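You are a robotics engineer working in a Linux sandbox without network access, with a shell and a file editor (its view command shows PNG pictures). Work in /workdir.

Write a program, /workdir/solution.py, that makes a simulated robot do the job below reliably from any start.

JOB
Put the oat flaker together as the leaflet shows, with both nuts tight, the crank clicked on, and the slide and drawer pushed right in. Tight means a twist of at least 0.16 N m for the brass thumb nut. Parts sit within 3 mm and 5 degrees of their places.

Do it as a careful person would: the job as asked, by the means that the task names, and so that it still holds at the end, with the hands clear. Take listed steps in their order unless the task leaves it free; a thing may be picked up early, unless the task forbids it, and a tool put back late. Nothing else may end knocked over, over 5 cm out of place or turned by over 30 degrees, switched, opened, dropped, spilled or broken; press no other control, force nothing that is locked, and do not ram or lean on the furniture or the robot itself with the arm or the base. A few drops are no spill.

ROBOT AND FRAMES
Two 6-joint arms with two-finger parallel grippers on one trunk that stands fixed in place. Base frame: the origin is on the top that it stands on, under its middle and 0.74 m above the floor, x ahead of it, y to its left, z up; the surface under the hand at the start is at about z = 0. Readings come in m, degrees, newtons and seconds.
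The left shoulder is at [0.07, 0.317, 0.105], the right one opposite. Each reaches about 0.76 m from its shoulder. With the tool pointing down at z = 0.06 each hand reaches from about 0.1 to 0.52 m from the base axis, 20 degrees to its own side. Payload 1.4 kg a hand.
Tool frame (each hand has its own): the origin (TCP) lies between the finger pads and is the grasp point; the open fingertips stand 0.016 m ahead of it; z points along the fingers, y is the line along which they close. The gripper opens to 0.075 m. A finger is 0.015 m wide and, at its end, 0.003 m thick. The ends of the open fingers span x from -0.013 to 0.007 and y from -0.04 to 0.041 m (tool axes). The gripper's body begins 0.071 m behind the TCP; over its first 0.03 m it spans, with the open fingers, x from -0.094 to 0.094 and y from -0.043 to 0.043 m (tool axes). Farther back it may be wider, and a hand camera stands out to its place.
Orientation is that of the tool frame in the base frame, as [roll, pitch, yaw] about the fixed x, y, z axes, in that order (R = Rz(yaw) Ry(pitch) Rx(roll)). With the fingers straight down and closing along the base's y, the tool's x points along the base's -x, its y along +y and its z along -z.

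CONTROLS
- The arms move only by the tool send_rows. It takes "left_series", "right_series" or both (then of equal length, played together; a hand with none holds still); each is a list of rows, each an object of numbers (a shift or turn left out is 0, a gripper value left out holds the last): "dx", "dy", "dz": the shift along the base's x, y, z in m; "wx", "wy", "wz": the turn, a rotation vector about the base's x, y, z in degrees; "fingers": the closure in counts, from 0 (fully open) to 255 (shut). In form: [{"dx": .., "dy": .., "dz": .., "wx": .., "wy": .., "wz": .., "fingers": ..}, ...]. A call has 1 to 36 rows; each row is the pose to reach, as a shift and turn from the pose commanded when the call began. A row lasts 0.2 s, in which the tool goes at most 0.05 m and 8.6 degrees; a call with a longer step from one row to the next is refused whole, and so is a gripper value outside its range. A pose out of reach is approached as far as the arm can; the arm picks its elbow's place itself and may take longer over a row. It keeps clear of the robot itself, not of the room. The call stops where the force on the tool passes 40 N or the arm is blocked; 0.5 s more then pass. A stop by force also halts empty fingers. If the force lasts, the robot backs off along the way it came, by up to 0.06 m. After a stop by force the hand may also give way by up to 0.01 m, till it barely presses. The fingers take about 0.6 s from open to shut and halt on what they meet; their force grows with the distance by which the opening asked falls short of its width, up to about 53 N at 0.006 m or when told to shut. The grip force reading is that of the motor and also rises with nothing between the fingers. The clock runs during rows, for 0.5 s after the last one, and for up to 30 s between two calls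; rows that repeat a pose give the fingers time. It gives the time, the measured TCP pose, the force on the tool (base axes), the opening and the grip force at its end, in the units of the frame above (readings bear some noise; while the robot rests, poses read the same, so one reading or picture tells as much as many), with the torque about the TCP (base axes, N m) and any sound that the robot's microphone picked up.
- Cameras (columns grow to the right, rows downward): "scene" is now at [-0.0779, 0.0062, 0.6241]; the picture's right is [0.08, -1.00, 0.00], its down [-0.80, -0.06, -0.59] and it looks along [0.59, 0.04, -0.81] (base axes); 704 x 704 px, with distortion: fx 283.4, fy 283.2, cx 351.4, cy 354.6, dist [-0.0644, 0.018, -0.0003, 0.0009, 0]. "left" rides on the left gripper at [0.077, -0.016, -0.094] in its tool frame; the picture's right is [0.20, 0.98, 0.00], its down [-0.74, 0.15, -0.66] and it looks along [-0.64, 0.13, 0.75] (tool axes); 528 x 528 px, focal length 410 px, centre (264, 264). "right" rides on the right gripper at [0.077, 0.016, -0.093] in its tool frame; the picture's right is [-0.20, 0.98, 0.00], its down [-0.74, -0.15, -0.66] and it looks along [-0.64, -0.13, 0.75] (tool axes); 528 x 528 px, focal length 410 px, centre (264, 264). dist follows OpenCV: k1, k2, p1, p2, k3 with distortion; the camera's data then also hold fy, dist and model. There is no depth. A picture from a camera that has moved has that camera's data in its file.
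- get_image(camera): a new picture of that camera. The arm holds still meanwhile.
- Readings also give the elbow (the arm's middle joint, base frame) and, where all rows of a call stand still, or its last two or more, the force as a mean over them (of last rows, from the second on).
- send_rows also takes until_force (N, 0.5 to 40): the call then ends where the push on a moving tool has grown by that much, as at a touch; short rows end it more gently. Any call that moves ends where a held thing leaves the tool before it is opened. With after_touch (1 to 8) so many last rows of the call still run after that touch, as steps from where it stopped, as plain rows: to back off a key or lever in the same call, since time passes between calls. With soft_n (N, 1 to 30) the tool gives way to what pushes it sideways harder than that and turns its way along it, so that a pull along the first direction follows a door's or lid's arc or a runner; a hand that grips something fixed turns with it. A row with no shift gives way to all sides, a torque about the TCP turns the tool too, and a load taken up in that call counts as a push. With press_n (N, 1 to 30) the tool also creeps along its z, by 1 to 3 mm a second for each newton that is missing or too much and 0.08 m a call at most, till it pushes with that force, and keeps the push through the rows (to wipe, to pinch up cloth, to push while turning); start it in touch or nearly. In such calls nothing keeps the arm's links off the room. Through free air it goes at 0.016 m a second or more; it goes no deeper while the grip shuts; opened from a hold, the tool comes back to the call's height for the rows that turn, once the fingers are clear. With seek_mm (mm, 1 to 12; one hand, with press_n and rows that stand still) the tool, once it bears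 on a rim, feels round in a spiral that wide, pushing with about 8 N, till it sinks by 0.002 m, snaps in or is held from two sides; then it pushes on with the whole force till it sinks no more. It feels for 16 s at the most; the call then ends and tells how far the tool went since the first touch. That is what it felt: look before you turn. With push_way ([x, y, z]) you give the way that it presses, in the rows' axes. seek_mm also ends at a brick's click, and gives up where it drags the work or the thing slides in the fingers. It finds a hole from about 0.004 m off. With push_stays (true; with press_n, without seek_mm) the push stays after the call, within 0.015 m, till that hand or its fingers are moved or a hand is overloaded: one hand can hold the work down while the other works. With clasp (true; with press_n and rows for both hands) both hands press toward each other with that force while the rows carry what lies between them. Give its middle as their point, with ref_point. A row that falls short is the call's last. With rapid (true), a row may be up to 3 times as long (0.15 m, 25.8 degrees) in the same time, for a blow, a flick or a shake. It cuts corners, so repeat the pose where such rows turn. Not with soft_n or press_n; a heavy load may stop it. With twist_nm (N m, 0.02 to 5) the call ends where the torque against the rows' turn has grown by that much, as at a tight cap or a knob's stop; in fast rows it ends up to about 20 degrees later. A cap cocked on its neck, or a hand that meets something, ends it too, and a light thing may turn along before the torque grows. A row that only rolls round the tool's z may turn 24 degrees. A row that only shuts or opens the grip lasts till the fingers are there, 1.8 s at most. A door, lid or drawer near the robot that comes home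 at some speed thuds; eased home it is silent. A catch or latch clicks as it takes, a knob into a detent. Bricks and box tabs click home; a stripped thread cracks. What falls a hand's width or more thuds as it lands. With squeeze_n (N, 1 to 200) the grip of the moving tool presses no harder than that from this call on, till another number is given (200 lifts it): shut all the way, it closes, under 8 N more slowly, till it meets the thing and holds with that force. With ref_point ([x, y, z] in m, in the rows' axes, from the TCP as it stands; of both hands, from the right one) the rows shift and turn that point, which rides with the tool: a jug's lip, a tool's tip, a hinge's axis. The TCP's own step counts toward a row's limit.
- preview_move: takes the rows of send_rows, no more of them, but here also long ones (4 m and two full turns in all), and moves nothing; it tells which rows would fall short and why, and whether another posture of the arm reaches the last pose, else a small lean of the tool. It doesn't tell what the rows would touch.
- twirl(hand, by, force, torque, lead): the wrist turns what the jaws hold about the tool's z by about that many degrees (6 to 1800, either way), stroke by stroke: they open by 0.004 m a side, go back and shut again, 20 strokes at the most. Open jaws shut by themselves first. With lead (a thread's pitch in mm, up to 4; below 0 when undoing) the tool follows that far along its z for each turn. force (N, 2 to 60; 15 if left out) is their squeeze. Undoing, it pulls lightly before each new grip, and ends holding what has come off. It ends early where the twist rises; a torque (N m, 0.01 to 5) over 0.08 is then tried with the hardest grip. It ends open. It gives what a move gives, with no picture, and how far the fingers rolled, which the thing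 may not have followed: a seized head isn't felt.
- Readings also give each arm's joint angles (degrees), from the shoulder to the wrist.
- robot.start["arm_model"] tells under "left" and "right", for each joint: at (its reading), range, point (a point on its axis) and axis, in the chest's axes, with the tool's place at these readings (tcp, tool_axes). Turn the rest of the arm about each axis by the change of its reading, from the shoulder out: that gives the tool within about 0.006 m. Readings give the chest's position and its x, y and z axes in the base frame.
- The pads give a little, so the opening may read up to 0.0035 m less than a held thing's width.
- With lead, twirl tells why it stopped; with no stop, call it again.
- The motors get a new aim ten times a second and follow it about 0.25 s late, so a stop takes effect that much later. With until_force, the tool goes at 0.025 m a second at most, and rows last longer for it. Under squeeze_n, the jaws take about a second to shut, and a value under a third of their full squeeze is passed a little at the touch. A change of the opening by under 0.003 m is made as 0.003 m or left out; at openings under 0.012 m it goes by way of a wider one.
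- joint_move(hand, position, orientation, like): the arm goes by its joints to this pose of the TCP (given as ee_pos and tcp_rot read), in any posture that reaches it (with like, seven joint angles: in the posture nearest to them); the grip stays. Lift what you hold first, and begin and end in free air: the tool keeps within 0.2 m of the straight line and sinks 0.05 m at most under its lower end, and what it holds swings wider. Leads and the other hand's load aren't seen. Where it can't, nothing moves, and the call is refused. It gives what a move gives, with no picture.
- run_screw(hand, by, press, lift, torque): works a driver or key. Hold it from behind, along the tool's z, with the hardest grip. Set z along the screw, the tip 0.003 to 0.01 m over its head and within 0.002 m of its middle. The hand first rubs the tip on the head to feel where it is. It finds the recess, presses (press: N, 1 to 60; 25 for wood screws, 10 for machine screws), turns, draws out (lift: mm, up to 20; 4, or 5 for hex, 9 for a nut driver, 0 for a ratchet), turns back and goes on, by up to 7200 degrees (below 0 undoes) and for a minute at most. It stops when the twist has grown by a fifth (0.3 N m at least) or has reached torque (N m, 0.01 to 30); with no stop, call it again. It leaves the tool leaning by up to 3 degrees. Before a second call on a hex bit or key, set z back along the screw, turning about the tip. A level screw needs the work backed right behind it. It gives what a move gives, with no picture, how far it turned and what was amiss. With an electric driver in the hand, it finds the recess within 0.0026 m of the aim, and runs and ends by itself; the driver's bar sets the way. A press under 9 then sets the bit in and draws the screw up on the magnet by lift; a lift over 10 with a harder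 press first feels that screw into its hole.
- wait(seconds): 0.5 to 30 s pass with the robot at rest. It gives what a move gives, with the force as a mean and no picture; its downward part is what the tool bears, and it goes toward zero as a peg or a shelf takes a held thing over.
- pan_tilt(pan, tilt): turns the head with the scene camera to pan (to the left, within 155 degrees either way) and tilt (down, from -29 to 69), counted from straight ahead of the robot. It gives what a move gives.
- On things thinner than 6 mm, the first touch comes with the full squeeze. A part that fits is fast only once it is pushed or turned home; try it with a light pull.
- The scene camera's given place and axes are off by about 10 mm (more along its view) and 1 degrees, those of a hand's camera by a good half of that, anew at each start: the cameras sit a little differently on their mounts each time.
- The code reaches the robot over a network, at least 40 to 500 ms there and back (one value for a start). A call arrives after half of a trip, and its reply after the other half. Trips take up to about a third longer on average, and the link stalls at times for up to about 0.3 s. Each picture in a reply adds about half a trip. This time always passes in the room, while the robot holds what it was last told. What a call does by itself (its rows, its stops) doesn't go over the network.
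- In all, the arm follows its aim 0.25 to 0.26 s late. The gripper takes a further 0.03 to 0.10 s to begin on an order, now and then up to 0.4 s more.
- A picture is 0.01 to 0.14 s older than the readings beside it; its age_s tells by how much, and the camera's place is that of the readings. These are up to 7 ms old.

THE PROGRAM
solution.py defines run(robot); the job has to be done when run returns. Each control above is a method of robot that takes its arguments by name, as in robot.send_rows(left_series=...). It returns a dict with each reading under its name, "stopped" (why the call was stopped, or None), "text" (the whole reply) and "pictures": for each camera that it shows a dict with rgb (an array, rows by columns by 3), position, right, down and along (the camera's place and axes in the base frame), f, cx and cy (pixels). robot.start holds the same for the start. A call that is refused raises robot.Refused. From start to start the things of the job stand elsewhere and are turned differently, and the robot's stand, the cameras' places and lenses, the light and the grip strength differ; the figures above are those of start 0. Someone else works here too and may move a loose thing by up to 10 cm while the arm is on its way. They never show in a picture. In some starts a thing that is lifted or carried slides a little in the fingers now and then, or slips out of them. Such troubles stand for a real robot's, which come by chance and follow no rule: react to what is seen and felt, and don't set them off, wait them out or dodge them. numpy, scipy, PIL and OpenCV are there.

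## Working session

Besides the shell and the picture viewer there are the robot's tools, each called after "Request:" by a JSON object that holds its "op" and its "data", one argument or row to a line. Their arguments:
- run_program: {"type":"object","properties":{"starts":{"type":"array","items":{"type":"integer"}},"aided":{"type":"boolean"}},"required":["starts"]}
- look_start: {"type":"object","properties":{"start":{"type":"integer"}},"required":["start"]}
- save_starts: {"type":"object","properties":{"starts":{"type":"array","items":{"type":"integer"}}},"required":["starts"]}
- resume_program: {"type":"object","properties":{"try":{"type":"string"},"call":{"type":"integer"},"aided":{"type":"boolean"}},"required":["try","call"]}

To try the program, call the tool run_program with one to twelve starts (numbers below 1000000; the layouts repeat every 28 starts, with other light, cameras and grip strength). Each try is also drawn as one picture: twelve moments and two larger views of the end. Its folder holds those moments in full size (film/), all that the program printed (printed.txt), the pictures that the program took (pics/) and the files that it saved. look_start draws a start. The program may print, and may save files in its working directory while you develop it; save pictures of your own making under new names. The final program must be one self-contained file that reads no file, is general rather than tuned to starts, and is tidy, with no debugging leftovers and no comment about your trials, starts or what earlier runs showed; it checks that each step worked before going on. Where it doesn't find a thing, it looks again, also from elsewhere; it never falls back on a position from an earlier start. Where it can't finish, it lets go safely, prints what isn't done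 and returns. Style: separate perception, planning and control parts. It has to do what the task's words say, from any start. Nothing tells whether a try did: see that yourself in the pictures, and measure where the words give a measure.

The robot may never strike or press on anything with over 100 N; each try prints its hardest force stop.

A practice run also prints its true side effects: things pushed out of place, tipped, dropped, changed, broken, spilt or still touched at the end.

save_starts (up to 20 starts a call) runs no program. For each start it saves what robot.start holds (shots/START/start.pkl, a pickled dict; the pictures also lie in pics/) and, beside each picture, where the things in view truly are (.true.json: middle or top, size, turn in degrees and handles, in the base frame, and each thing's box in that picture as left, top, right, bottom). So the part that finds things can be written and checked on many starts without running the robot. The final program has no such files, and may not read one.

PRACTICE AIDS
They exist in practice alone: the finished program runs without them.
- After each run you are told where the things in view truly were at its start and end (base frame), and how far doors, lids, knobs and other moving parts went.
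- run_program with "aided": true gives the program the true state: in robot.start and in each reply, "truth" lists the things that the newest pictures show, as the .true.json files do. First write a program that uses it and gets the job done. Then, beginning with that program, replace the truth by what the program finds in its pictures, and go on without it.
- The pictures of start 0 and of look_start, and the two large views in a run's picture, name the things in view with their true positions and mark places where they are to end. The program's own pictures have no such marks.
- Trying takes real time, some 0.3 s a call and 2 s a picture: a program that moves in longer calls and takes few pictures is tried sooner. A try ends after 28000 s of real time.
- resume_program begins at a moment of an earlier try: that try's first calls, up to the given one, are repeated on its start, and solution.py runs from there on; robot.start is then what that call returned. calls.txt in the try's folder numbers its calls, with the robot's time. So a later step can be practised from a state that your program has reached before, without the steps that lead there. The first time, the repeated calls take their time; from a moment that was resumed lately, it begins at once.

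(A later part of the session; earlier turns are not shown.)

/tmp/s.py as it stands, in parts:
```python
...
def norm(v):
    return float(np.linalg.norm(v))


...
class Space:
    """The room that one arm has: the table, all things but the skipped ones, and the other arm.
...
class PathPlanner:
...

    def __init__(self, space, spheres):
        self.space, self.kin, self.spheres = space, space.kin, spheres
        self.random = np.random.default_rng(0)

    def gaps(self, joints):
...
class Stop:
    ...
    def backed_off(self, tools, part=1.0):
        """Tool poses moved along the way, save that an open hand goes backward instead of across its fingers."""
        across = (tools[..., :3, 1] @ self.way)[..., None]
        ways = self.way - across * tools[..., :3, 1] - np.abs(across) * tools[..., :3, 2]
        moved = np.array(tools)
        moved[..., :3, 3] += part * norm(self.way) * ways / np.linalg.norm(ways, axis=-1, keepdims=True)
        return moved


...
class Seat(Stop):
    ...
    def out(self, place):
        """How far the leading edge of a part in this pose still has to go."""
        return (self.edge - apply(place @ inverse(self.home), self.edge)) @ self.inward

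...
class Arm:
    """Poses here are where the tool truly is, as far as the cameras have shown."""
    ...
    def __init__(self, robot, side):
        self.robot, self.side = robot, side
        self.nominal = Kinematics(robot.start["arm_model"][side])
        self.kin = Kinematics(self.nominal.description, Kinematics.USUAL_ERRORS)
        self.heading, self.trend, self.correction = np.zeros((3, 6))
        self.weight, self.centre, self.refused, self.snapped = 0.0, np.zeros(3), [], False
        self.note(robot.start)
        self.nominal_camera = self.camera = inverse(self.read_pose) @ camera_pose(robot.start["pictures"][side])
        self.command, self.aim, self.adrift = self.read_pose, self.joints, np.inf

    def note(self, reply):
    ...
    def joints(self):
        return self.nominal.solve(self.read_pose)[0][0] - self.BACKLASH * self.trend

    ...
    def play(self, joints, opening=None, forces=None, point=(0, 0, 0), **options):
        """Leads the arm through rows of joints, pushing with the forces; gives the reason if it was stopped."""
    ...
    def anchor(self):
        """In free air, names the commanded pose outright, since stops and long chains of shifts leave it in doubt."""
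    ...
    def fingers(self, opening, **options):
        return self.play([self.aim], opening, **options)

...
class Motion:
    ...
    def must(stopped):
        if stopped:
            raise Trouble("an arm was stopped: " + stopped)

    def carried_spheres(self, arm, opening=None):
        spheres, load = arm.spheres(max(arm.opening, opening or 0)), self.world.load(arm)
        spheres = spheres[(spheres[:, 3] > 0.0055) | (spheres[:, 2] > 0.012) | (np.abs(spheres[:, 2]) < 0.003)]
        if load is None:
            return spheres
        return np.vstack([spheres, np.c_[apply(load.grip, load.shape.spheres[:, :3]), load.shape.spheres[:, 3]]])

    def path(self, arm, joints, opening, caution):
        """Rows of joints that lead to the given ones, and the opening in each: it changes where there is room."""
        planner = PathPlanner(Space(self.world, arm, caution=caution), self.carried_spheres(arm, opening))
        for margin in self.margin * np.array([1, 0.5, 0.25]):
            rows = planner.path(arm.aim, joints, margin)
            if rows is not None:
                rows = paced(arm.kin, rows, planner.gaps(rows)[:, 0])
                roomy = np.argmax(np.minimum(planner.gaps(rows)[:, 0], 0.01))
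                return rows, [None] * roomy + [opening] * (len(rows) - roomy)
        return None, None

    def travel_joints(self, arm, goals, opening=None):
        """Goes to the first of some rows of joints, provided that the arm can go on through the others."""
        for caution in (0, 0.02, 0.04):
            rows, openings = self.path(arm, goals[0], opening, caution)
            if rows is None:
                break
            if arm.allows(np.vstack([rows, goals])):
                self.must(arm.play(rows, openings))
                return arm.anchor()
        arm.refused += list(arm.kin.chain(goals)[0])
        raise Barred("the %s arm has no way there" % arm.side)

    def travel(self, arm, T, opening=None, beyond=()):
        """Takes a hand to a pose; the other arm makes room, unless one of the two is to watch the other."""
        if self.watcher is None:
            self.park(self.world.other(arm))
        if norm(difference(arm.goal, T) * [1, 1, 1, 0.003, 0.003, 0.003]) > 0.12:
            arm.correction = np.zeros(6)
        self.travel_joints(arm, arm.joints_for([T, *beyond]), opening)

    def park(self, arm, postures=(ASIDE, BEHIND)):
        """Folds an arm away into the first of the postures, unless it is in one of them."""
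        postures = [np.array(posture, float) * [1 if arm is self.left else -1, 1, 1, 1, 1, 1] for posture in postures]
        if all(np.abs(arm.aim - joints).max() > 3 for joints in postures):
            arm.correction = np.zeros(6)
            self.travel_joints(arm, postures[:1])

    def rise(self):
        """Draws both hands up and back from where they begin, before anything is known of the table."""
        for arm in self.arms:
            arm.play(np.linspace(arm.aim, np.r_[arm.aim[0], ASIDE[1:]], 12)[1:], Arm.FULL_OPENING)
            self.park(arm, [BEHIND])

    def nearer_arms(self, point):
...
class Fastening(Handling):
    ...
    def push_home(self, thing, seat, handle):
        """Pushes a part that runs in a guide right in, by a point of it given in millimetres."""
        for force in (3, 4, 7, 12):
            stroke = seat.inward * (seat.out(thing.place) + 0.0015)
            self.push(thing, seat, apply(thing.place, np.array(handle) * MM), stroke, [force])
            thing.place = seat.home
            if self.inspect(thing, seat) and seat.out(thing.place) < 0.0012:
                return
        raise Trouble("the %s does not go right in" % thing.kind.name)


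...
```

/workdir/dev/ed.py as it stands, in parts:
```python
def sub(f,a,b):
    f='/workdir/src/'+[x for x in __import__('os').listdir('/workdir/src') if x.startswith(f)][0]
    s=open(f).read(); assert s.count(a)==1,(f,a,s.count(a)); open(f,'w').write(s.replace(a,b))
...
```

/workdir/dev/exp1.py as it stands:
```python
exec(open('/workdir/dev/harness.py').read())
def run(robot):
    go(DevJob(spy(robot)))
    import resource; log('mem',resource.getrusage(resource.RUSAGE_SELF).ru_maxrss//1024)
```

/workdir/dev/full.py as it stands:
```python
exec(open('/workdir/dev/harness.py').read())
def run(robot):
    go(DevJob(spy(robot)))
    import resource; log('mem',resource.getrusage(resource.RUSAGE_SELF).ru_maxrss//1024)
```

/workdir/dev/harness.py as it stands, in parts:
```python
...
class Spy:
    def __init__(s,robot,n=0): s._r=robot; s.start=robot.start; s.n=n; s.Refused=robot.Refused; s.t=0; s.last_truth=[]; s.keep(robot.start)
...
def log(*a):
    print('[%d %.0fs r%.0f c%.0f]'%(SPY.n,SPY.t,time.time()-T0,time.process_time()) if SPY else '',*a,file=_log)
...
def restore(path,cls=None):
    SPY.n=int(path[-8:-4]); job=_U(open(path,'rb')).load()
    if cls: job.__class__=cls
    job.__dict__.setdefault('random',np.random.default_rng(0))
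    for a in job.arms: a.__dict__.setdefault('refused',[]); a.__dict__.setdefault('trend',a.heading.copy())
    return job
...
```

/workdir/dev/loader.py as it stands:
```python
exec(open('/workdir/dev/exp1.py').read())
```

```bash
cd /workdir; cat > /tmp/e.py <<'EOF'
exec(open('/workdir/dev/ed.py').read())
sub('h_p','''    def __init__(self, space, spheres):
        self.space, self.kin, self.spheres = space, space.kin, spheres
        self.random = np.random.default_rng(0)
''','''    def __init__(self, space, spheres, random):
        self.space, self.kin, self.spheres, self.random = space, space.kin, spheres, random
''')
sub('h_p','''ways / np.linalg.norm(ways, axis=-1, keepdims=True)''','''ways / (np.linalg.norm(ways, axis=-1, keepdims=True) + 1e-9)''')
sub('j_','''self.carried_spheres(arm, opening))
''','''self.carried_spheres(arm, opening), self.random)
''')
sub('j_','''                self.must(arm.play(rows, openings))
                return arm.anchor()
''','''                arm.trail = np.vstack([arm.aim, rows])
                self.must(arm.play(rows, openings))
                if opening is not None and abs(arm.opening - min(opening, Arm.FULL_OPENING)) > 0.004:
                    arm.fingers(opening)
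                return arm.anchor()
''')
sub('j_','''            arm.correction = np.zeros(6)
            self.travel_joints(arm, postures[:1])

''','''            arm.correction = np.zeros(6)
            try:
                self.travel_joints(arm, postures[:1])
            except Barred:
                self.retrace(arm)
                self.travel_joints(arm, postures[:1])

    def retrace(self, arm):
        """Takes an arm that is hemmed in back the way that it came, as far as that is still free."""
        rows = np.vstack([np.linspace(arm.aim, arm.trail[-1], 4), arm.trail[-2::-1]])
        gaps = Space(self.world, arm).gaps(rows, self.carried_spheres(arm))[:, 0]
        free = np.argmin(np.r_[gaps > min(0.0, gaps[0] - 0.003), False])
        log("retrace", arm.side, len(rows), free, gaps * 1e3)  #D
        self.must(arm.play(rows[:free]))

''')
sub('i_','''        self.command, self.aim, self.adrift = self.read_pose, self.joints, np.inf
''','''        self.command, self.aim, self.trail, self.adrift = self.read_pose, self.joints, self.joints[None], np.inf
''')
sub('l_','''        for force in (3, 4, 7, 12):
''','''        for force, doubt in ((3, 0.0012), (7, 0.0016), (12, 0.002), (12, seat.slack)):
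''')
sub('l_','''seat.out(thing.place) < 0.0012:''','''seat.out(thing.place) < doubt:''')
EOF
python3 /tmp/e.py; sed -i "s/a.__dict__.setdefault('refused',\[\]);/a.__dict__.setdefault('refused',[]); a.__dict__.setdefault('trail',a.aim[None]);/" dev/harness.py; grep -n "PathPlanner(" src/*.py dev/*.py; python3 dev/build.py /tmp/s.py; cp dev/loader.py solution.py; cp dev/full.py dev/exp1.py; cat src/g_survey.py
```

```text
src/j_skills.py:32:        planner = PathPlanner(Space(self.world, arm, caution=caution), self.carried_spheres(arm, opening), self.random)
dev/lab.py:28:    def planner(s): return PathPlanner(s.kin,Obstacles(s.boxes),hand_spheres(s.last[s.side+'_width']))
undefined set()
unused defs set()
unused globals set()
set-only attrs set()
unused local resting {'_place'}
lines 2928 long []
# =====================================================================================
# Perception: taking stock of the table
# =====================================================================================


def disc(radius):
    return cv2.getStructuringElement(cv2.MORPH_ELLIPSE, (2 * radius + 1,) * 2)


def best_apart(rated, kind, count):
    """The best of some pairs of a score and a pose, leaving out those that are much the same."""
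    chosen = []
    for _, place in sorted(rated, key=lambda pair: -pair[0]):
        if len(chosen) < count and all(norm(apply(place - other, kind.shape.middle)) > 0.15 * kind.shape.radius
                                       or np.abs(place - other)[:3, :3].max() > 0.1 for other in chosen):
            chosen.append(place)
    return chosen


class Stocktaking:
    """Explains what stands out from the table in one picture, thing by thing.

    Its map is 1 where something is still unexplained, -1 on the bare table and 0 where nothing can be told,
    as beyond the table's far edge.
    """

    def __init__(self, world, picture):
        self.world, self.picture, self.back = world, picture, inverse(picture.pose)
        bare = (picture.tints[..., 0] > 0.72) & (np.abs(picture.tints[..., 1]) < 0.12)
        self.map = np.where(bare, -1, 1).astype(np.float32)
        spots = picture.on_table(np.dstack(np.meshgrid(*[np.arange(picture.size)] * 2)))
        if world.table is None:
            world.table = self._table_edges(bare, spots)
        self.beyond = (spots[..., 0] > world.table[1, 0]).astype(np.float32)
        self.map[((spots[..., :2] < world.table[0]) | (spots[..., :2] > world.table[1])).any(-1)] = 0
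        for shape, T, _ in picture.blockers:
            self._cross_out(shape, T, 0.003)
        for arm in world.arms:
            self._cross_out(arm_shape(arm), self.back, 0.0)
        for thing in world.things:
            if thing.shape.depth(apply(inverse(thing.pose), picture.pose[None, :3, 3]))[0] > 0.02:
                self._cross_out(thing.shape, self.back @ thing.pose, 0.004)

    @staticmethod
    def _table_edges(bare, spots):
        within = bare & (np.abs(spots[..., 0] - 0.5) < 0.45) & (np.abs(spots[..., 1]) < 1)
        labels = ndimage.label(cv2.morphologyEx(within.astype(np.uint8), cv2.MORPH_OPEN, disc(3)))[0]
        points = spots[labels == np.argmax(np.bincount(labels[labels > 0]))]
        return np.percentile(points[:, :2], [0.2, 99.8], axis=0) + [[0, 0.03], [-0.02, -0.03]]

    def _cross_out(self, shape, T, margin):
        pixels = margin * self.picture.f / max(apply(T, shape.middle)[2], 0.1)
        self.map[cv2.dilate(self.picture.outline(shape, T), disc(int(pixels + 1))) > 0] = 0

    def _seeds(self, kind, lying, count):
        """Spots on the table where there is a patch of about the right size."""
        step = max(0.004, kind.shape.radius / 4)
        xs, ys = (np.arange(low, high, step) for low, high in self.world.table.T)
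        spots = np.array([(x, y, min(apply(lying, kind.shape.middle)[2], 0.065)) for x in xs for y in ys])
        points = apply(self.back, spots)
        keep = (points[:, 2] > 0.05) & self.picture.inside(self.picture.project(points))
        spots, points = spots[keep], points[keep]
        pixels, radii = self.picture.project(points), kind.shape.radius * self.picture.f / points[:, 2:]
        sums = cv2.integral(np.maximum(self.map, 0))

        def mean(part):
            (a, b), (c, d) = (np.clip(pixels + sign * part * radii + 1, 0, self.picture.size).astype(int).T for sign in BOTH)
            return (sums[b, a] - sums[b, c] - sums[d, a] + sums[d, c]) / np.maximum((a - c) * (b - d), 1)

        merit, chosen = mean(0.5) - 1.3 * mean(1.6) + 0.5 * mean(1.0), []
        while len(chosen) < count and len(merit) and merit.max() > 0.03:
            chosen.append(spots[np.argmax(merit)])
            merit[np.linalg.norm(spots - chosen[-1], axis=1) < kind.shape.radius] = 0
        return chosen

    def _slide(self, shape, place, window):
        """Slides a shape's outline over the map; gives the best contrast and the pose that has it."""
        T = self.back @ place
        pixels, middle = self.picture.project(apply(T, shape.corners)), apply(place, shape.middle)
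        extent = np.ptp(pixels, axis=0).max()
        scale = 1 + int(extent // 60)
        reach = int(window * extent / scale)
        corner = np.floor(pixels.min(0)) - 4 * scale
        width, height = (np.ptp(pixels, axis=0) / scale).astype(int) + 10
        inside = self.picture.outline(shape, T, np.zeros((height, width), np.uint8), corner, scale)
        around = cv2.dilate(inside, disc(3)) - inside
        inside, around = ((mask / max(2 * mask.sum(), 1)).astype(np.float32) for mask in (inside, around))
        warp = np.c_[scale * np.eye(2), corner - reach * scale + (scale - 1) / 2]

        def overlap(image, kernel):
            patch = cv2.warpAffine(image, warp, (width + 2 * reach, height + 2 * reach),
                                   flags=cv2.INTER_LINEAR | cv2.WARP_INVERSE_MAP)
            return cv2.matchTemplate(patch, kernel, cv2.TM_CCORR)

        tall = overlap(self.beyond, inside) if middle[2] > 0.03 else 0
        _, contrast, _, best = cv2.minMaxLoc(overlap(self.map, inside - around) + tall)
        pixel = self.picture.project(apply(self.back, middle)) + scale * (np.array(best) - reach)
        return contrast, pose(self.picture.on_table(pixel, middle[2]) - middle) @ place

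    def _fitted(self, kind, place):
        """The pose that the picture's edges make of a guess, and how well they bear it out."""
        thing = Thing(kind, place)
        pixels = kind.shape.radius * self.picture.f / apply(self.back, thing.middle)[2]
        reaches = (20, 8) * int(pixels > 60) + (8,) * int(pixels > 25) + (5, 3, 2, 2)
        fit = Adjustment(self.world, [self.picture], {thing: ON_TABLE * (1 + (pixels > 60))}, hands=HAND_SPREADS / 100,
                         reaches=reaches)
        return fit.poses[thing], fit.support[thing]

    def _score(self, kind, place, support):
        outline = self.picture.outline(kind.shape, self.back @ place) > 0
        fresh = outline & (self.map > 0)
        if fresh.sum() < 0.15 * outline.sum() or not fresh.any():
            return 0.0
        odd = 0.0 if kind.tint is None else max(0.0, norm(self.picture.tints[fresh].mean(0) - kind.tint) - 0.15)
        return self._slide(kind.shape, place, 0)[0] + 0.7 * support - odd

    def candidates(self, kind, tumbled):
        """Fitted poses, each with its support, for a kind of thing that lies as it was set out, or has tumbled."""
        found = []
        for lying in kind.lying if tumbled else kind.lying[:1]:
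            for spot in self._seeds(kind, lying, 6 + kind.count):
                yaws = kind.yaws(lying, 15, 180 if tumbled else kind.facing)
                trials = [self._slide(kind.shape, kind.at(spot, yaw, lying), 0.3) for yaw in yaws]
                found += sorted(trials, key=lambda pair: -pair[0])[:3]
        found = [self._slide(kind.shape, place, 0.1) for place in best_apart(found, kind, 24)]
        return [self._fitted(kind, place) for place in best_apart(found, kind, 4 + 4 * kind.count)]

    def find(self, kinds, tumbled=False, least=0.7):
        """Lets the missing kinds compete for what is unexplained, and adds the winners to the world."""
        entries = [[np.inf, kind, *found] for kind in filter(self.world.missing, kinds)
                   for found in self.candidates(kind, tumbled)]
        while entries:
            entry = max(entries, key=lambda each: each[0])
            bound, kind, place, support = entry
            entry[0] = self._score(kind, place, support) if self.world.missing(kind) else 0.0
            if entry[0] < least:
                entries = [each for each in entries if each is not entry]
            elif entry[0] >= bound:
                log('found', kind.name, round(entry[0], 2), apply(place, kind.shape.middle) * 1e3) if self.world.frame or entry[0] < 1 else 0  #D
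                self.world.add(kind.name, place).tumbled = tumbled
                self._cross_out(kind.shape, self.back @ place, 0.004)

    def find_all(self):
        """The first stocktaking: everything lies as it was set out, the rollers and guards on their stands."""
        for least in (1.1, 1.0, 0.85, 0.7):
            self.find(SET_OUT, least=least)


def arm_shape(arm):
    """A rough hull of an arm's links, in the base frame."""
    joints = [arm.kin.mount[:3, 3], *arm.kin.chain(arm.joints)[1][0]]
    ball = 0.042 * np.vstack([np.eye(3), -np.eye(3), 0.58 * np.array(list(itertools.product(BOTH, repeat=3)))])
    return Shape([Solid(np.vstack([a + ball, b + ball]) / MM, 0) for a, b in zip(joints, joints[1:])])
```

Request:
{"op": "run_program", "data": {
  "starts": [56,59,62,63,69,70,71,72,73,74,75,76]
}}

```text
start 56: the program ran to its end; ended at 1538 s after 962 calls; force stops 0; side effects: none; picture: runs/057_start56/film.png
truly, at the start (base frame, m): bronze bush middle [0.239, 0.005, 0.011], turned -32.0 degrees; bronze bush middle [0.336, 0.433, 0.011], turned -167.0 degrees; bronze bush middle [0.25, 0.19, 0.011], turned -81.0 degrees; bronze bush middle [0.273, 0.601, 0.011], turned -26.0 degrees; long roller middle [0.386, 0.261, 0.024], turned -168.0 degrees; short roller middle [0.446, 0.28, 0.024], turned 12.0 degrees; clear guard middle [0.22, 0.431, 0.035], turned -99.0 degrees; bearing clamp middle [0.472, 0.466, 0.012], turned -42.0 degrees; clear guard middle [0.267, 0.423, 0.035], turned -99.0 degrees; bearing clamp middle [0.296, 0.317, 0.012], turned 73.0 degrees; oat hopper middle [0.539, 0.021, 0.056], turned -166.0 degrees; feed slide middle [0.234, -0.181, 0.009], turned 147.0 degrees; hopper lid middle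 [0.536, -0.271, 0.02], turned -86.0 degrees; flake drawer middle [0.227, -0.362, 0.029], turned 21.0 degrees; brass thumb nut middle [0.119, -0.019, 0.008], turned 84.0 degrees; brass thumb nut middle [0.139, -0.115, 0.008], turned 13.0 degrees
truly, at the end (base frame, m): bronze bush middle [0.335, -0.001, 0.119], turned -90.0 degrees; long roller middle [0.335, 0.045, 0.118], turned 0.0 degrees; short roller middle [0.365, 0.051, 0.119], turned 0.0 degrees; clear guard middle [0.312, 0.05, 0.108], turned 90.0 degrees; bearing clamp middle [0.349, -0.001, 0.136], turned -90.0 degrees; bearing clamp middle [0.35, 0.101, 0.136], turned 90.0 degrees; oat hopper middle [0.35, 0.049, 0.188], turned -91.0 degrees; feed slide middle [0.339, 0.049, 0.167], turned -91.0 degrees; hopper lid middle [0.35, 0.049, 0.257], turned 0.0 degrees; flake drawer middle [0.33, 0.049, 0.047], turned -90.0 degrees; brass thumb nut middle [0.35, 0.101, 0.156], turned 130.0 degrees; brass thumb nut middle [0.35, -0.001, 0.156], turned 22.0 degrees; flaker crank middle [0.334, -0.065, 0.081], turned -180.0 degrees; slotted block middle [0.241, 0.427, 0.009], turned -98.0 degrees; follower middle [0.275, -0.925, 0.02], turned -90.0 degrees
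The flaker is put together.

start 59: the program ran to its end; ended at 1513 s after 880 calls; force stops 0; side effects: none; picture: runs/057_start59/film.png
truly, at the start (base frame, m): bronze bush middle [0.231, 0.101, 0.011], turned 2.0 degrees; bronze bush middle [0.238, 0.043, 0.011], turned 104.0 degrees; bronze bush middle [0.496, 0.362, 0.011], turned -56.0 degrees; bronze bush middle [0.27, 0.147, 0.011], turned -83.0 degrees; long roller middle [0.429, 0.231, 0.024], turned 160.0 degrees; short roller middle [0.49, 0.216, 0.024], turned -20.0 degrees; clear guard middle [0.249, 0.31, 0.035], turned -68.0 degrees; bearing clamp middle [0.289, 0.431, 0.012], turned -130.0 degrees; clear guard middle [0.293, 0.328, 0.035], turned -68.0 degrees; bearing clamp middle [0.248, 0.22, 0.012], turned 113.0 degrees; oat hopper middle [0.507, -0.072, 0.056], turned -128.0 degrees; feed slide middle [0.276, -0.275, 0.009], turned 111.0 degrees; hopper lid middle [0.505, -0.328, 0.02], turned -69.0 degrees; flake drawer middle [0.285, -0.456, 0.029], turned 150.0 degrees; brass thumb nut middle [0.18, -0.137, 0.008], turned -107.0 degrees; brass thumb nut middle [0.102, -0.177, 0.008], turned -73.0 degrees
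truly, at the end (base frame, m): bronze bush middle [0.365, 0.051, 0.119], turned 90.0 degrees; long roller middle [0.334, -0.005, 0.118], turned 0.0 degrees; short roller middle [0.365, 0.0, 0.118], turned 0.0 degrees; bearing clamp middle [0.349, -0.051, 0.136], turned -90.0 degrees; clear guard middle [0.312, 0.0, 0.108], turned -90.0 degrees; bearing clamp middle [0.35, 0.052, 0.136], turned 90.0 degrees; oat hopper middle [0.35, 0.001, 0.188], turned -91.0 degrees; feed slide middle [0.339, 0.002, 0.167], turned -91.0 degrees; hopper lid middle [0.35, 0.001, 0.257], turned -1.0 degrees; flake drawer middle [0.33, 0.001, 0.047], turned -90.0 degrees; brass thumb nut middle [0.35, 0.051, 0.156], turned -97.0 degrees; brass thumb nut middle [0.35, -0.051, 0.156], turned 137.0 degrees; flaker crank middle [0.335, -0.115, 0.081], turned 0.0 degrees
The flaker is put together.

start 62: the program ran to its end; ended at 1397 s after 900 calls; force stops 0; side effects: none; picture: runs/057_start62/film.png
truly, at the start (base frame, m): bronze bush middle [0.233, 0.066, 0.011], turned 162.0 degrees; bronze bush middle [0.414, 0.45, 0.011], turned -173.0 degrees; bronze bush middle [0.122, 0.205, 0.011], turned -66.0 degrees; bronze bush middle [0.235, 0.236, 0.011], turned -50.0 degrees; long roller middle [0.433, 0.16, 0.024], turned -165.0 degrees; short roller middle [0.492, 0.182, 0.024], turned 15.0 degrees; clear guard middle [0.277, 0.367, 0.035], turned -114.0 degrees; clear guard middle [0.321, 0.348, 0.035], turned -114.0 degrees; bearing clamp middle [0.472, 0.496, 0.012], turned -176.0 degrees; oat hopper middle [0.522, -0.16, 0.056], turned -5.0 degrees; feed slide middle [0.231, -0.265, 0.009], turned 75.0 degrees; hopper lid middle [0.428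, -0.457, 0.02], turned -90.0 degrees; flake drawer middle [0.225, -0.445, 0.029], turned 15.0 degrees; brass thumb nut middle [0.121, -0.002, 0.008], turned -150.0 degrees; brass thumb nut middle [0.164, -0.18, 0.008], turned -147.0 degrees; flaker crank middle [0.296, -0.152, 0.01], turned -6.0 degrees
truly, at the end (base frame, m): bronze bush middle [0.366, 0.051, 0.119], turned -90.0 degrees; bronze bush middle [0.335, -0.051, 0.119], turned 90.0 degrees; long roller middle [0.335, -0.005, 0.118], turned 1.0 degrees; short roller middle [0.365, 0.0, 0.118], turned 0.0 degrees; clear guard middle [0.312, 0.0, 0.108], turned 90.0 degrees; bearing clamp middle [0.35, -0.05, 0.136], turned -91.0 degrees; bearing clamp middle [0.35, 0.051, 0.136], turned 89.0 degrees; oat hopper middle [0.35, 0.001, 0.188], turned -90.0 degrees; feed slide middle [0.339, 0.001, 0.167], turned -90.0 degrees; hopper lid middle [0.35, 0.001, 0.257], turned 0.0 degrees; flake drawer middle [0.33, -0.001, 0.047], turned -90.0 degrees; brass thumb nut middle [0.35, 0.051, 0.156], turned -134.0 degrees; brass thumb nut middle [0.35, -0.051, 0.156], turned -143.0 degrees; flaker crank middle [0.336, -0.115, 0.081], turned 2.0 degrees; slotted block middle [0.295, 0.359, 0.009], turned -114.0 degrees; follower middle [0.275, -0.975, 0.02], turned -90.0 degrees
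The flaker is put together.

start 63: the program ran to its end; ended at 1422 s after 825 calls; force stops 0; side effects: none; picture: runs/057_start63/film.png
truly, at the start (base frame, m): bronze bush middle [0.098, 0.179, 0.011], turned 100.0 degrees; bronze bush middle [0.566, -0.071, 0.011], turned 136.0 degrees; bronze bush middle [0.476, -0.144, 0.011], turned -36.0 degrees; bronze bush middle [0.179, 0.03, 0.011], turned -70.0 degrees; long roller middle [0.406, 0.099, 0.024], turned 155.0 degrees; short roller middle [0.465, 0.079, 0.024], turned -25.0 degrees; clear guard middle [0.28, 0.26, 0.035], turned -66.0 degrees; bearing clamp middle [0.446, 0.295, 0.012], turned -116.0 degrees; clear guard middle [0.324, 0.28, 0.035], turned -66.0 degrees; bearing clamp middle [0.188, 0.142, 0.012], turned -34.0 degrees; oat hopper middle [0.573, -0.315, 0.056], turned -139.0 degrees; feed slide middle [0.3, -0.378, 0.009], turned -65.0 degrees; hopper lid middle [0.464, -0.536, 0.02], turned -58.0 degrees; flake drawer middle [0.193, -0.555, 0.029], turned 34.0 degrees; brass thumb nut middle [0.246, -0.184, 0.008], turned -26.0 degrees; brass thumb nut middle [0.277, -0.256, 0.008], turned 108.0 degrees
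truly, at the end (base frame, m): bronze bush middle [0.335, -0.049, 0.119], turned 90.0 degrees; long roller middle [0.335, -0.105, 0.119], turned 0.0 degrees; short roller middle [0.365, -0.1, 0.118], turned 0.0 degrees; bearing clamp middle [0.35, -0.151, 0.136], turned -90.0 degrees; clear guard middle [0.312, -0.1, 0.108], turned -90.0 degrees; bearing clamp middle [0.35, -0.049, 0.136], turned -90.0 degrees; oat hopper middle [0.35, -0.099, 0.188], turned -90.0 degrees; feed slide middle [0.339, -0.099, 0.167], turned -90.0 degrees; hopper lid middle [0.35, -0.099, 0.257], turned 0.0 degrees; flake drawer middle [0.33, -0.099, 0.047], turned -90.0 degrees; brass thumb nut middle [0.35, -0.049, 0.156], turned -95.0 degrees; flaker crank middle [0.335, -0.215, 0.081], turned 1.0 degrees
The flaker is put together.

start 69: the program ran to its end; ended at 463 s after 289 calls; force stops 0; side effects: none; picture: runs/057_start69/film.png
truly, at the start (base frame, m): bronze bush middle [0.219, 0.042, 0.011], turned 91.0 degrees; bronze bush middle [0.295, 0.146, 0.011], turned -124.0 degrees; bronze bush middle [0.273, 0.378, 0.011], turned 135.0 degrees; bronze bush middle [0.443, -0.021, 0.011], turned -45.0 degrees; long roller middle [0.432, 0.161, 0.024], turned -180.0 degrees; short roller middle [0.494, 0.167, 0.024], turned 0.0 degrees; clear guard middle [0.19, 0.23, 0.035], turned -121.0 degrees; bearing clamp middle [0.337, 0.287, 0.012], turned 112.0 degrees; clear guard middle [0.231, 0.205, 0.035], turned -121.0 degrees; bearing clamp middle [0.4, 0.358, 0.012], turned 110.0 degrees; oat hopper middle [0.495, -0.298, 0.056], turned -173.0 degrees; feed slide middle [0.197, -0.317, 0.009], turned -57.0 degrees; hopper lid middle [0.437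, -0.522, 0.02], turned -17.0 degrees; flake drawer middle [0.139, -0.477, 0.029], turned 83.0 degrees; brass thumb nut middle [0.214, -0.157, 0.008], turned -56.0 degrees; brass thumb nut middle [0.156, -0.238, 0.008], turned -135.0 degrees
truly, at the end (base frame, m): bronze bush middle [0.366, -0.151, 0.119], turned 90.0 degrees; bronze bush middle [0.334, -0.049, 0.119], turned -90.0 degrees; bronze bush middle [0.335, -0.151, 0.119], turned -90.0 degrees; bronze bush middle [0.365, -0.049, 0.119], turned 90.0 degrees; long roller middle [0.432, 0.161, 0.024], turned -180.0 degrees; short roller middle [0.494, 0.167, 0.024], turned 0.0 degrees; clear guard middle [0.19, 0.23, 0.035], turned -121.0 degrees; bearing clamp middle [0.337, 0.287, 0.012], turned 112.0 degrees; clear guard middle [0.231, 0.205, 0.035], turned -121.0 degrees; bearing clamp middle [0.4, 0.358, 0.012], turned 110.0 degrees; oat hopper middle [0.495, -0.298, 0.056], turned -173.0 degrees; feed slide middle [0.197, -0.317, 0.009], turned -57.0 degrees; hopper lid middle [0.437, -0.522, 0.02], turned -17.0 degrees; flake drawer middle [0.139, -0.477, 0.029], turned 83.0 degrees; brass thumb nut middle [0.214, -0.157, 0.008], turned -56.0 degrees; brass thumb nut middle [0.156, -0.238, 0.008], turned -135.0 degrees
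Gave up: no hand can take the short roller.
Not done: short roller, long roller, back guard, front guard, left clamp, right clamp, left nut, right nut, crank, hopper, slide, drawer, lid.

start 70: the program ran to its end; ended at 1368 s after 848 calls; force stops 0; side effects: none; picture: runs/057_start70/film.png
truly, at the start (base frame, m): bronze bush middle [0.221, 0.018, 0.011], turned 155.0 degrees; bronze bush middle [0.202, 0.104, 0.011], turned -105.0 degrees; bronze bush middle [0.518, 0.112, 0.011], turned -46.0 degrees; bronze bush middle [0.54, 0.027, 0.011], turned 53.0 degrees; long roller middle [0.399, 0.228, 0.024], turned -151.0 degrees; short roller middle [0.45, 0.264, 0.024], turned 29.0 degrees; clear guard middle [0.228, 0.275, 0.035], turned -73.0 degrees; bearing clamp middle [0.458, 0.476, 0.012], turned -67.0 degrees; clear guard middle [0.274, 0.289, 0.035], turned -73.0 degrees; bearing clamp middle [0.357, 0.47, 0.012], turned -175.0 degrees; oat hopper middle [0.609, -0.094, 0.056], turned -157.0 degrees; feed slide middle [0.304, -0.319, 0.009], turned -170.0 degrees; hopper lid middle [0.482, -0.366, 0.02], turned -90.0 degrees; flake drawer middle [0.168, -0.423, 0.029], turned 47.0 degrees; brass thumb nut middle [0.191, -0.055, 0.008], turned 87.0 degrees; brass thumb nut middle [0.111, -0.17, 0.008], turned 59.0 degrees
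truly, at the end (base frame, m): bronze bush middle [0.365, 0.051, 0.119], turned -90.0 degrees; bronze bush middle [0.334, -0.051, 0.119], turned -90.0 degrees; long roller middle [0.334, -0.005, 0.118], turned 0.0 degrees; short roller middle [0.365, 0.001, 0.118], turned 0.0 degrees; clear guard middle [0.312, 0.0, 0.108], turned -90.0 degrees; bearing clamp middle [0.349, -0.051, 0.136], turned -90.0 degrees; bearing clamp middle [0.349, 0.051, 0.136], turned 90.0 degrees; oat hopper middle [0.351, 0.0, 0.188], turned -90.0 degrees; feed slide middle [0.339, 0.0, 0.167], turned -90.0 degrees; hopper lid middle [0.351, -0.001, 0.257], turned 0.0 degrees; flake drawer middle [0.33, -0.001, 0.047], turned -90.0 degrees; brass thumb nut middle [0.35, 0.051, 0.156], turned 98.0 degrees; brass thumb nut middle [0.35, -0.051, 0.156], turned 142.0 degrees; flaker crank middle [0.336, -0.115, 0.081], turned 1.0 degrees; follower middle [0.275, -0.975, 0.02], turned -90.0 degrees
The flaker is put together.

start 71: the program ran to its end; ended at 595 s after 285 calls; force stops 0; side effects: none; picture: runs/057_start71/film.png
truly, at the start (base frame, m): bronze bush middle [0.202, 0.216, 0.011], turned 31.0 degrees; bronze bush middle [0.555, -0.074, 0.011], turned -51.0 degrees; bronze bush middle [0.427, -0.094, 0.011], turned 68.0 degrees; long roller middle [0.448, 0.132, 0.024], turned 178.0 degrees; short roller middle [0.511, 0.136, 0.024], turned -2.0 degrees; clear guard middle [0.287, 0.317, 0.035], turned -105.0 degrees; bearing clamp middle [0.496, 0.46, 0.012], turned -173.0 degrees; clear guard middle [0.334, 0.305, 0.035], turned -105.0 degrees; oat hopper middle [0.522, -0.21, 0.056], turned -176.0 degrees; feed slide middle [0.355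, -0.268, 0.009], turned -58.0 degrees; hopper lid middle [0.477, -0.427, 0.02], turned -89.0 degrees; flake drawer middle [0.322, -0.419, 0.029], turned 29.0 degrees; brass thumb nut middle [0.149, -0.106, 0.008], turned 104.0 degrees; brass thumb nut middle [0.128, -0.191, 0.008], turned -50.0 degrees; flaker crank middle [0.332, -0.149, 0.01], turned -14.0 degrees; slotted block middle [0.311, 0.311, 0.009], turned -105.0 degrees
truly, at the end (base frame, m): bronze bush middle [0.365, 0.051, 0.119], turned 90.0 degrees; bronze bush middle [0.504, -0.128, 0.011], turned -52.0 degrees; bronze bush middle [0.366, -0.051, 0.119], turned 90.0 degrees; long roller middle [0.448, 0.132, 0.024], turned 178.0 degrees; short roller middle [0.511, 0.136, 0.024], turned -2.0 degrees; clear guard middle [0.287, 0.317, 0.035], turned -105.0 degrees; bearing clamp middle [0.496, 0.46, 0.012], turned -173.0 degrees; clear guard middle [0.334, 0.305, 0.035], turned -105.0 degrees; bearing clamp middle [0.258, 0.452, 0.012], turned -142.0 degrees; oat hopper middle [0.522, -0.21, 0.056], turned -176.0 degrees; feed slide middle [0.355, -0.268, 0.009], turned -58.0 degrees; hopper lid middle [0.477, -0.427, 0.02], turned -89.0 degrees; flake drawer middle [0.322, -0.419, 0.029], turned 29.0 degrees; brass thumb nut middle [0.149, -0.106, 0.008], turned 104.0 degrees; brass thumb nut middle [0.128, -0.191, 0.008], turned -50.0 degrees; flaker crank middle [0.332, -0.149, 0.01], turned -14.0 degrees
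Gave up: the bush is no longer where it lay.
Not done: front left bush, front right bush, short roller, long roller, back guard, front guard, left clamp, right clamp, left nut, right nut, crank, hopper, slide, drawer, lid.

start 72: the program ran to its end; ended at 1969 s after 995 calls; force stops 0; side effects: none; picture: runs/057_start72/film.png
truly, at the start (base frame, m): bronze bush middle [0.162, 0.149, 0.011], turned 32.0 degrees; bronze bush middle [0.254, 0.206, 0.011], turned -108.0 degrees; bronze bush middle [0.468, 0.038, 0.011], turned 79.0 degrees; bronze bush middle [0.457, 0.405, 0.011], turned -159.0 degrees; long roller middle [0.434, 0.17, 0.024], turned -169.0 degrees; short roller middle [0.494, 0.188, 0.024], turned 11.0 degrees; clear guard middle [0.354, 0.324, 0.035], turned -90.0 degrees; bearing clamp middle [0.259, 0.35, 0.012], turned 135.0 degrees; clear guard middle [0.402, 0.324, 0.035], turned -90.0 degrees; oat hopper middle [0.461, -0.175, 0.056], turned -173.0 degrees; feed slide middle [0.321, -0.31, 0.009], turned 51.0 degrees; hopper lid middle [0.563, -0.343, 0.02], turned -79.0 degrees; flake drawer middle [0.283, -0.439, 0.029], turned -98.0 degrees; brass thumb nut middle [0.191, -0.179, 0.008], turned 128.0 degrees; brass thumb nut middle [0.164, -0.232, 0.008], turned -99.0 degrees; flaker crank middle [0.307, -0.202, 0.01], turned 3.0 degrees
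truly, at the end (base frame, m): bronze bush middle [0.366, 0.051, 0.119], turned -90.0 degrees; long roller middle [0.334, -0.005, 0.118], turned 0.0 degrees; short roller middle [0.365, 0.0, 0.118], turned 0.0 degrees; bearing clamp middle [0.349, 0.051, 0.136], turned 90.0 degrees; clear guard middle [0.312, 0.0, 0.108], turned 90.0 degrees; bearing clamp middle [0.349, -0.051, 0.136], turned -90.0 degrees; oat hopper middle [0.349, -0.001, 0.188], turned -90.0 degrees; feed slide middle [0.336, -0.001, 0.167], turned -90.0 degrees; hopper lid middle [0.349, 0.0, 0.257], turned 0.0 degrees; flake drawer middle [0.33, -0.001, 0.047], turned -90.0 degrees; brass thumb nut middle [0.35, 0.051, 0.156], turned 142.0 degrees; brass thumb nut middle [0.35, -0.051, 0.156], turned 45.0 degrees; flaker crank middle [0.336, -0.115, 0.082], turned -1.0 degrees; follower middle [0.275, -0.975, 0.02], turned -90.0 degrees
The flaker is put together.

start 73: the program ran to its end; ended at 1530 s after 883 calls; force stops 0; side effects: none; picture: runs/057_start73/film.png
truly, at the start (base frame, m): bronze bush middle [0.148, 0.212, 0.011], turned 77.0 degrees; bronze bush middle [0.202, 0.07, 0.011], turned 133.0 degrees; bronze bush middle [0.1, 0.018, 0.011], turned 116.0 degrees; bronze bush middle [0.279, 0.289, 0.011], turned -68.0 degrees; long roller middle [0.428, 0.155, 0.024], turned -147.0 degrees; short roller middle [0.477, 0.194, 0.024], turned 33.0 degrees; clear guard middle [0.377, 0.34, 0.035], turned -91.0 degrees; bearing clamp middle [0.25, 0.37, 0.012], turned -103.0 degrees; clear guard middle [0.425, 0.339, 0.035], turned -91.0 degrees; bearing clamp middle [0.251, 0.522, 0.012], turned -96.0 degrees; oat hopper middle [0.508, -0.292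, 0.056], turned 100.0 degrees; feed slide middle [0.214, -0.31, 0.009], turned 70.0 degrees; hopper lid middle [0.422, -0.459, 0.02], turned 109.0 degrees; flake drawer middle [0.217, -0.455, 0.029], turned 128.0 degrees; brass thumb nut middle [0.174, -0.173, 0.008], turned 46.0 degrees; brass thumb nut middle [0.269, -0.174, 0.008], turned -64.0 degrees
truly, at the end (base frame, m): bronze bush middle [0.365, 0.051, 0.119], turned -90.0 degrees; long roller middle [0.334, -0.006, 0.118], turned 0.0 degrees; short roller middle [0.365, 0.0, 0.118], turned 0.0 degrees; bearing clamp middle [0.349, 0.051, 0.136], turned -90.0 degrees; clear guard middle [0.312, 0.0, 0.108], turned -90.0 degrees; bearing clamp middle [0.35, -0.051, 0.136], turned -90.0 degrees; oat hopper middle [0.35, 0.001, 0.188], turned -90.0 degrees; feed slide middle [0.339, 0.001, 0.167], turned -90.0 degrees; hopper lid middle [0.35, 0.0, 0.257], turned 180.0 degrees; flake drawer middle [0.33, -0.001, 0.047], turned -90.0 degrees; brass thumb nut middle [0.35, -0.051, 0.156], turned 66.0 degrees; brass thumb nut middle [0.35, 0.051, 0.156], turned -65.0 degrees; flaker crank middle [0.334, -0.115, 0.081], turned 179.0 degrees
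The flaker is put together.

start 74: the program ran to its end; ended at 2137 s after 1083 calls; force stops 2, the hardest at 43 N; side effects: none; picture: runs/057_start74/film.png
truly, at the start (base frame, m): bronze bush middle [0.093, 0.137, 0.011], turned 165.0 degrees; bronze bush middle [0.341, 0.38, 0.011], turned 108.0 degrees; bronze bush middle [0.319, 0.295, 0.011], turned -48.0 degrees; bronze bush middle [0.354, 0.079, 0.011], turned -24.0 degrees; long roller middle [0.449, 0.14, 0.024], turned 174.0 degrees; short roller middle [0.511, 0.139, 0.024], turned -6.0 degrees; clear guard middle [0.234, 0.155, 0.035], turned -100.0 degrees; bearing clamp middle [0.48, 0.311, 0.012], turned 81.0 degrees; clear guard middle [0.281, 0.147, 0.035], turned -100.0 degrees; bearing clamp middle [0.405, 0.351, 0.012], turned 26.0 degrees; oat hopper middle [0.571, -0.194, 0.056], turned -120.0 degrees; feed slide middle [0.27, -0.373, 0.009], turned 31.0 degrees; hopper lid middle [0.532, -0.426, 0.02], turned -116.0 degrees; flake drawer middle [0.357, -0.577, 0.029], turned 154.0 degrees; brass thumb nut middle [0.233, -0.094, 0.008], turned -36.0 degrees; brass thumb nut middle [0.184, -0.172, 0.008], turned 74.0 degrees
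truly, at the end (base frame, m): bronze bush middle [0.365, -0.151, 0.119], turned 90.0 degrees; bronze bush middle [0.334, -0.151, 0.119], turned -90.0 degrees; bronze bush middle [0.335, -0.049, 0.119], turned 90.0 degrees; bronze bush middle [0.366, -0.049, 0.119], turned -90.0 degrees; long roller middle [0.334, -0.105, 0.118], turned 0.0 degrees; short roller middle [0.365, -0.099, 0.118], turned 180.0 degrees; clear guard middle [0.312, -0.1, 0.108], turned -90.0 degrees; bearing clamp middle [0.35, -0.048, 0.136], turned 90.0 degrees; clear guard middle [0.388, -0.1, 0.108], turned -90.0 degrees; bearing clamp middle [0.35, -0.151, 0.136], turned 90.0 degrees; oat hopper middle [0.201, 0.015, 0.056], turned 29.0 degrees; feed slide middle [0.174, -0.111, 0.003], turned -75.0 degrees; hopper lid middle [0.532, -0.426, 0.02], turned -116.0 degrees; flake drawer middle [0.357, -0.577, 0.029], turned 154.0 degrees; brass thumb nut middle [0.35, -0.049, 0.156], turned -76.0 degrees; brass thumb nut middle [0.35, -0.151, 0.156], turned 73.0 degrees
Gave up: the slide is not where it lay.
Not done: slide, drawer, lid.

start 75: the program ran to its end; ended at 760 s after 450 calls; force stops 0; side effects: none; picture: runs/057_start75/film.png
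truly, at the start (base frame, m): bronze bush middle [0.294, 0.176, 0.011], turned -137.0 degrees; bronze bush middle [0.187, 0.132, 0.011], turned 37.0 degrees; bronze bush middle [0.252, 0.263, 0.011], turned -39.0 degrees; long roller middle [0.403, 0.271, 0.024], turned -180.0 degrees; short roller middle [0.465, 0.277, 0.024], turned 0.0 degrees; clear guard middle [0.263, 0.361, 0.035], turned -88.0 degrees; bearing clamp middle [0.498, 0.147, 0.012], turned 16.0 degrees; clear guard middle [0.311, 0.362, 0.035], turned -88.0 degrees; bearing clamp middle [0.392, 0.493, 0.012], turned -114.0 degrees; oat hopper middle [0.561, -0.115, 0.056], turned -142.0 degrees; feed slide middle [0.248, -0.282, 0.009], turned 160.0 degrees; hopper lid middle [0.554, -0.285, 0.02], turned -95.0 degrees; flake drawer middle [0.252, -0.497, 0.029], turned 86.0 degrees; brass thumb nut middle [0.229, -0.172, 0.008], turned -159.0 degrees; brass thumb nut middle [0.108, -0.19, 0.008], turned 137.0 degrees; flaker crank middle [0.396, -0.148, 0.01], turned 19.0 degrees
truly, at the end (base frame, m): bronze bush middle [0.365, 0.051, 0.119], turned -90.0 degrees; bronze bush middle [0.335, -0.051, 0.119], turned 90.0 degrees; bronze bush middle [0.366, -0.051, 0.119], turned -90.0 degrees; bronze bush middle [0.335, 0.051, 0.119], turned -90.0 degrees; long roller middle [0.335, -0.006, 0.119], turned 0.0 degrees; short roller middle [0.365, 0.0, 0.119], turned 0.0 degrees; clear guard middle [0.279, 0.287, 0.033], turned -97.0 degrees; bearing clamp middle [0.498, 0.147, 0.012], turned 16.0 degrees; clear guard middle [0.338, 0.346, 0.035], turned -96.0 degrees; bearing clamp middle [0.392, 0.493, 0.012], turned -114.0 degrees; oat hopper middle [0.561, -0.115, 0.056], turned -142.0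 degrees; feed slide middle [0.248, -0.282, 0.009], turned 160.0 degrees; hopper lid middle [0.554, -0.285, 0.02], turned -95.0 degrees; flake drawer middle [0.252, -0.497, 0.029], turned 86.0 degrees; brass thumb nut middle [0.229, -0.172, 0.008], turned -159.0 degrees; brass thumb nut middle [0.108, -0.19, 0.008], turned 137.0 degrees
Gave up: the full guard block is not where it lay.
Not done: back guard, front guard, left clamp, right clamp, left nut, right nut, crank, hopper, slide, drawer, lid.

start 76: the program ran to its end; ended at 4093 s after 2186 calls; force stops 0; side effects: flaker drawer is still touched; picture: runs/057_start76/film.png
truly, at the start (base frame, m): bronze bush middle [0.223, -0.116, 0.011], turned 156.0 degrees; bronze bush middle [0.119, 0.099, 0.011], turned -62.0 degrees; bronze bush middle [0.173, 0.0, 0.011], turned -38.0 degrees; bronze bush middle [0.49, -0.007, 0.011], turned 157.0 degrees; long roller middle [0.444, 0.191, 0.024], turned -169.0 degrees; short roller middle [0.504, 0.21, 0.024], turned 12.0 degrees; clear guard middle [0.236, 0.238, 0.035], turned -82.0 degrees; bearing clamp middle [0.318, 0.154, 0.012], turned 37.0 degrees; clear guard middle [0.283, 0.245, 0.035], turned -82.0 degrees; bearing clamp middle [0.376, 0.427, 0.012], turned 40.0 degrees; oat hopper middle [0.494, -0.135, 0.056], turned -156.0 degrees; feed slide middle [0.246, -0.352, 0.009], turned -37.0 degrees; hopper lid middle [0.478, -0.465, 0.02], turned 2.0 degrees; flake drawer middle [0.331, -0.506, 0.029], turned 171.0 degrees; brass thumb nut middle [0.215, -0.175, 0.008], turned -75.0 degrees; brass thumb nut middle [0.132, -0.142, 0.008], turned 37.0 degrees
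truly, at the end (base frame, m): bronze bush middle [0.334, 0.001, 0.119], turned 90.0 degrees; bronze bush middle [0.366, -0.101, 0.119], turned -90.0 degrees; bronze bush middle [0.334, -0.101, 0.119], turned -90.0 degrees; long roller middle [0.334, -0.055, 0.118], turned 0.0 degrees; short roller middle [0.365, -0.049, 0.118], turned 0.0 degrees; clear guard middle [0.312, -0.05, 0.108], turned -90.0 degrees; bearing clamp middle [0.35, 0.001, 0.136], turned 91.0 degrees; bearing clamp middle [0.35, -0.102, 0.136], turned 87.0 degrees; oat hopper middle [0.35, -0.05, 0.188], turned -89.0 degrees; feed slide middle [0.338, -0.05, 0.167], turned -89.0 degrees; hopper lid middle [0.478, -0.465, 0.02], turned 2.0 degrees; flake drawer middle [0.136, 0.206, 0.045], turned -107.0 degrees; brass thumb nut middle [0.35, 0.001, 0.156], turned -66.0 degrees; brass thumb nut middle [0.35, -0.101, 0.156], turned 12.0 degrees; flaker crank middle [0.335, -0.165, 0.081], turned 1.0 degrees
Gave up: no drawer is to be found.
Not done: drawer, lid.
```

```bash
cd /workdir; cat dev/lg.sh; for s in 69 71; do echo == $s; N=60 dev/lg.sh 057_start$s 'TROUBLE|BUG|stopped|ODD|preview|no path|shove|CHECK|found|retrace' 170 | tail -32; done
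```

```text
#!/bin/bash
# lg.sh run-glob [regex] [width] [from-call] [to-call]: compact log
g=$1; [[ $g == *start* ]] || g="$g*"
for d in /workdir/runs/$g/; do echo "== $(basename $d)"; sed -E -e 's/ x \[\[.*//' -e 's/ r[0-9]+ c[0-9]+\]/]/' -e 's/array\(//g' -e 's/\]\)/]/g' -e 's/ +/ /g' -e 's/([0-9]\.[0-9])[0-9]{3,}/\1/g' $d/log.txt | grep -v ' sag ' | awk -v a=${4:-0} -v b=${5:-99999} '{ if ($0 ~ /^\[[0-9]+ /) n=substr($1,2)+0; if (n>=a && n<=b) print }' | grep -E "${2:-.}" | cut -c1-${3:-170} | awk '/ preview /{p++; if (p>2) next} !/ preview /{p=0} {print}' | head -${N:-45}; done
== 69
== 057_start69
[10 19s] found leaflet 0.89 [597.51 208.97 132. ]
[10 19s] found bowl 0.87 [ 675.19 -654.49 37. ]
[10 19s] found full roller rest 1.0 [459.17 170.9 19.5 ]
[10 19s] found drawer 0.84 [ 128.87 -495.3 28.26]
[57 97s] CHECKPOINT calibrated
[103 172s] CHECKPOINT back left bush
[128 217s] CHECKPOINT back right bush
[157 258s] CHECKPOINT front left bush
[183 302s] preview 16 left (row 15: the arm would meet the other arm; short by 0.014 m and 5.0 degrees; no clear posture reache
[187 306s] preview 16 left (row 13: the arm would meet the other arm; short by 0.004 m and 4.0 degrees; no clear posture reache
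[214 358s] TROUBLE front right bush the bush does not go in
[230 381s] preview 16 left (row 15: the arm would meet the other arm; short by 0.013 m and 4.0 degrees; no clear posture reache
[234 386s] preview 16 left (row 13: the arm would meet the other arm; short by 0.005 m and 4.0 degrees; no clear posture reache
[250 419s] CHECKPOINT front right bush
[259 433s] TROUBLE short roller no hand can take the short roller
[262 436s] TROUBLE short roller no hand can take the short roller
[265 438s] TROUBLE short roller no hand can take the short roller
[268 441s] TROUBLE short roller no hand can take the short roller
[271 444s] TROUBLE short roller no hand can take the short roller
[274 446s] TROUBLE short roller no hand can take the short roller
[278 450s] TROUBLE short roller no hand can take the short roller
[281 452s] TROUBLE short roller no hand can take the short roller
[284 455s] TROUBLE short roller no hand can take the short roller
[287 457s] TROUBLE short roller no hand can take the short roller
 self.shove(thing)
 File "/workdir/src/k_handling.py", line 120, in shove
== 71
== 057_start71
[61 113s] CHECKPOINT calibrated
[89 165s] call send_rows {} stopped: stopped in row 3 (left hand): the held thing left the tool; the commanded pose is now the measured one | stopped in row 3 (left hand)
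[89 165s] TROUBLE back left bush an arm was stopped: stopped in row 3 (left hand): the held thing left the tool; the commanded pose is now the measured one
[96 176s] found bush 1.32 [352.26 503.56 10.55]
[104 202s] TROUBLE back left bush the bush is no longer where it lay
[107 208s] TROUBLE back left bush the bush is not where it lay
[114 223s] found bush 1.2 [ 493.37 -127.8 10.55]
[118 232s] preview 7 left (row 7: the arm would meet the robot's body; short by 0.007 m and 0.0 degrees; no clear posture reac
[119 232s] preview 7 left (row 7: the arm would meet the robot's body; short by 0.007 m and 0.0 degrees; no clear posture reac
[155 288s] CHECKPOINT back left bush
[165 316s] TROUBLE back right bush the bush is no longer where it lay
[171 332s] TROUBLE back right bush the bush is no longer where it lay
[177 348s] TROUBLE back right bush the bush is no longer where it lay
[220 429s] CHECKPOINT back right bush
[227 443s] TROUBLE front left bush the bush is no longer where it lay
[233 459s] TROUBLE front left bush the bush is no longer where it lay
[239 474s] TROUBLE front left bush the bush is no longer where it lay
[245 490s] TROUBLE front left bush the bush is no longer where it lay
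[252 506s] TROUBLE front left bush the bush is no longer where it lay
[258 522s] TROUBLE front left bush the bush is no longer where it lay
[264 538s] TROUBLE front left bush the bush is no longer where it lay
[270 554s] TROUBLE front left bush the bush is no longer where it lay
[277 570s] TROUBLE front left bush the bush is no longer where it lay
[283 586s] TROUBLE front left bush the bush is no longer where it lay
```

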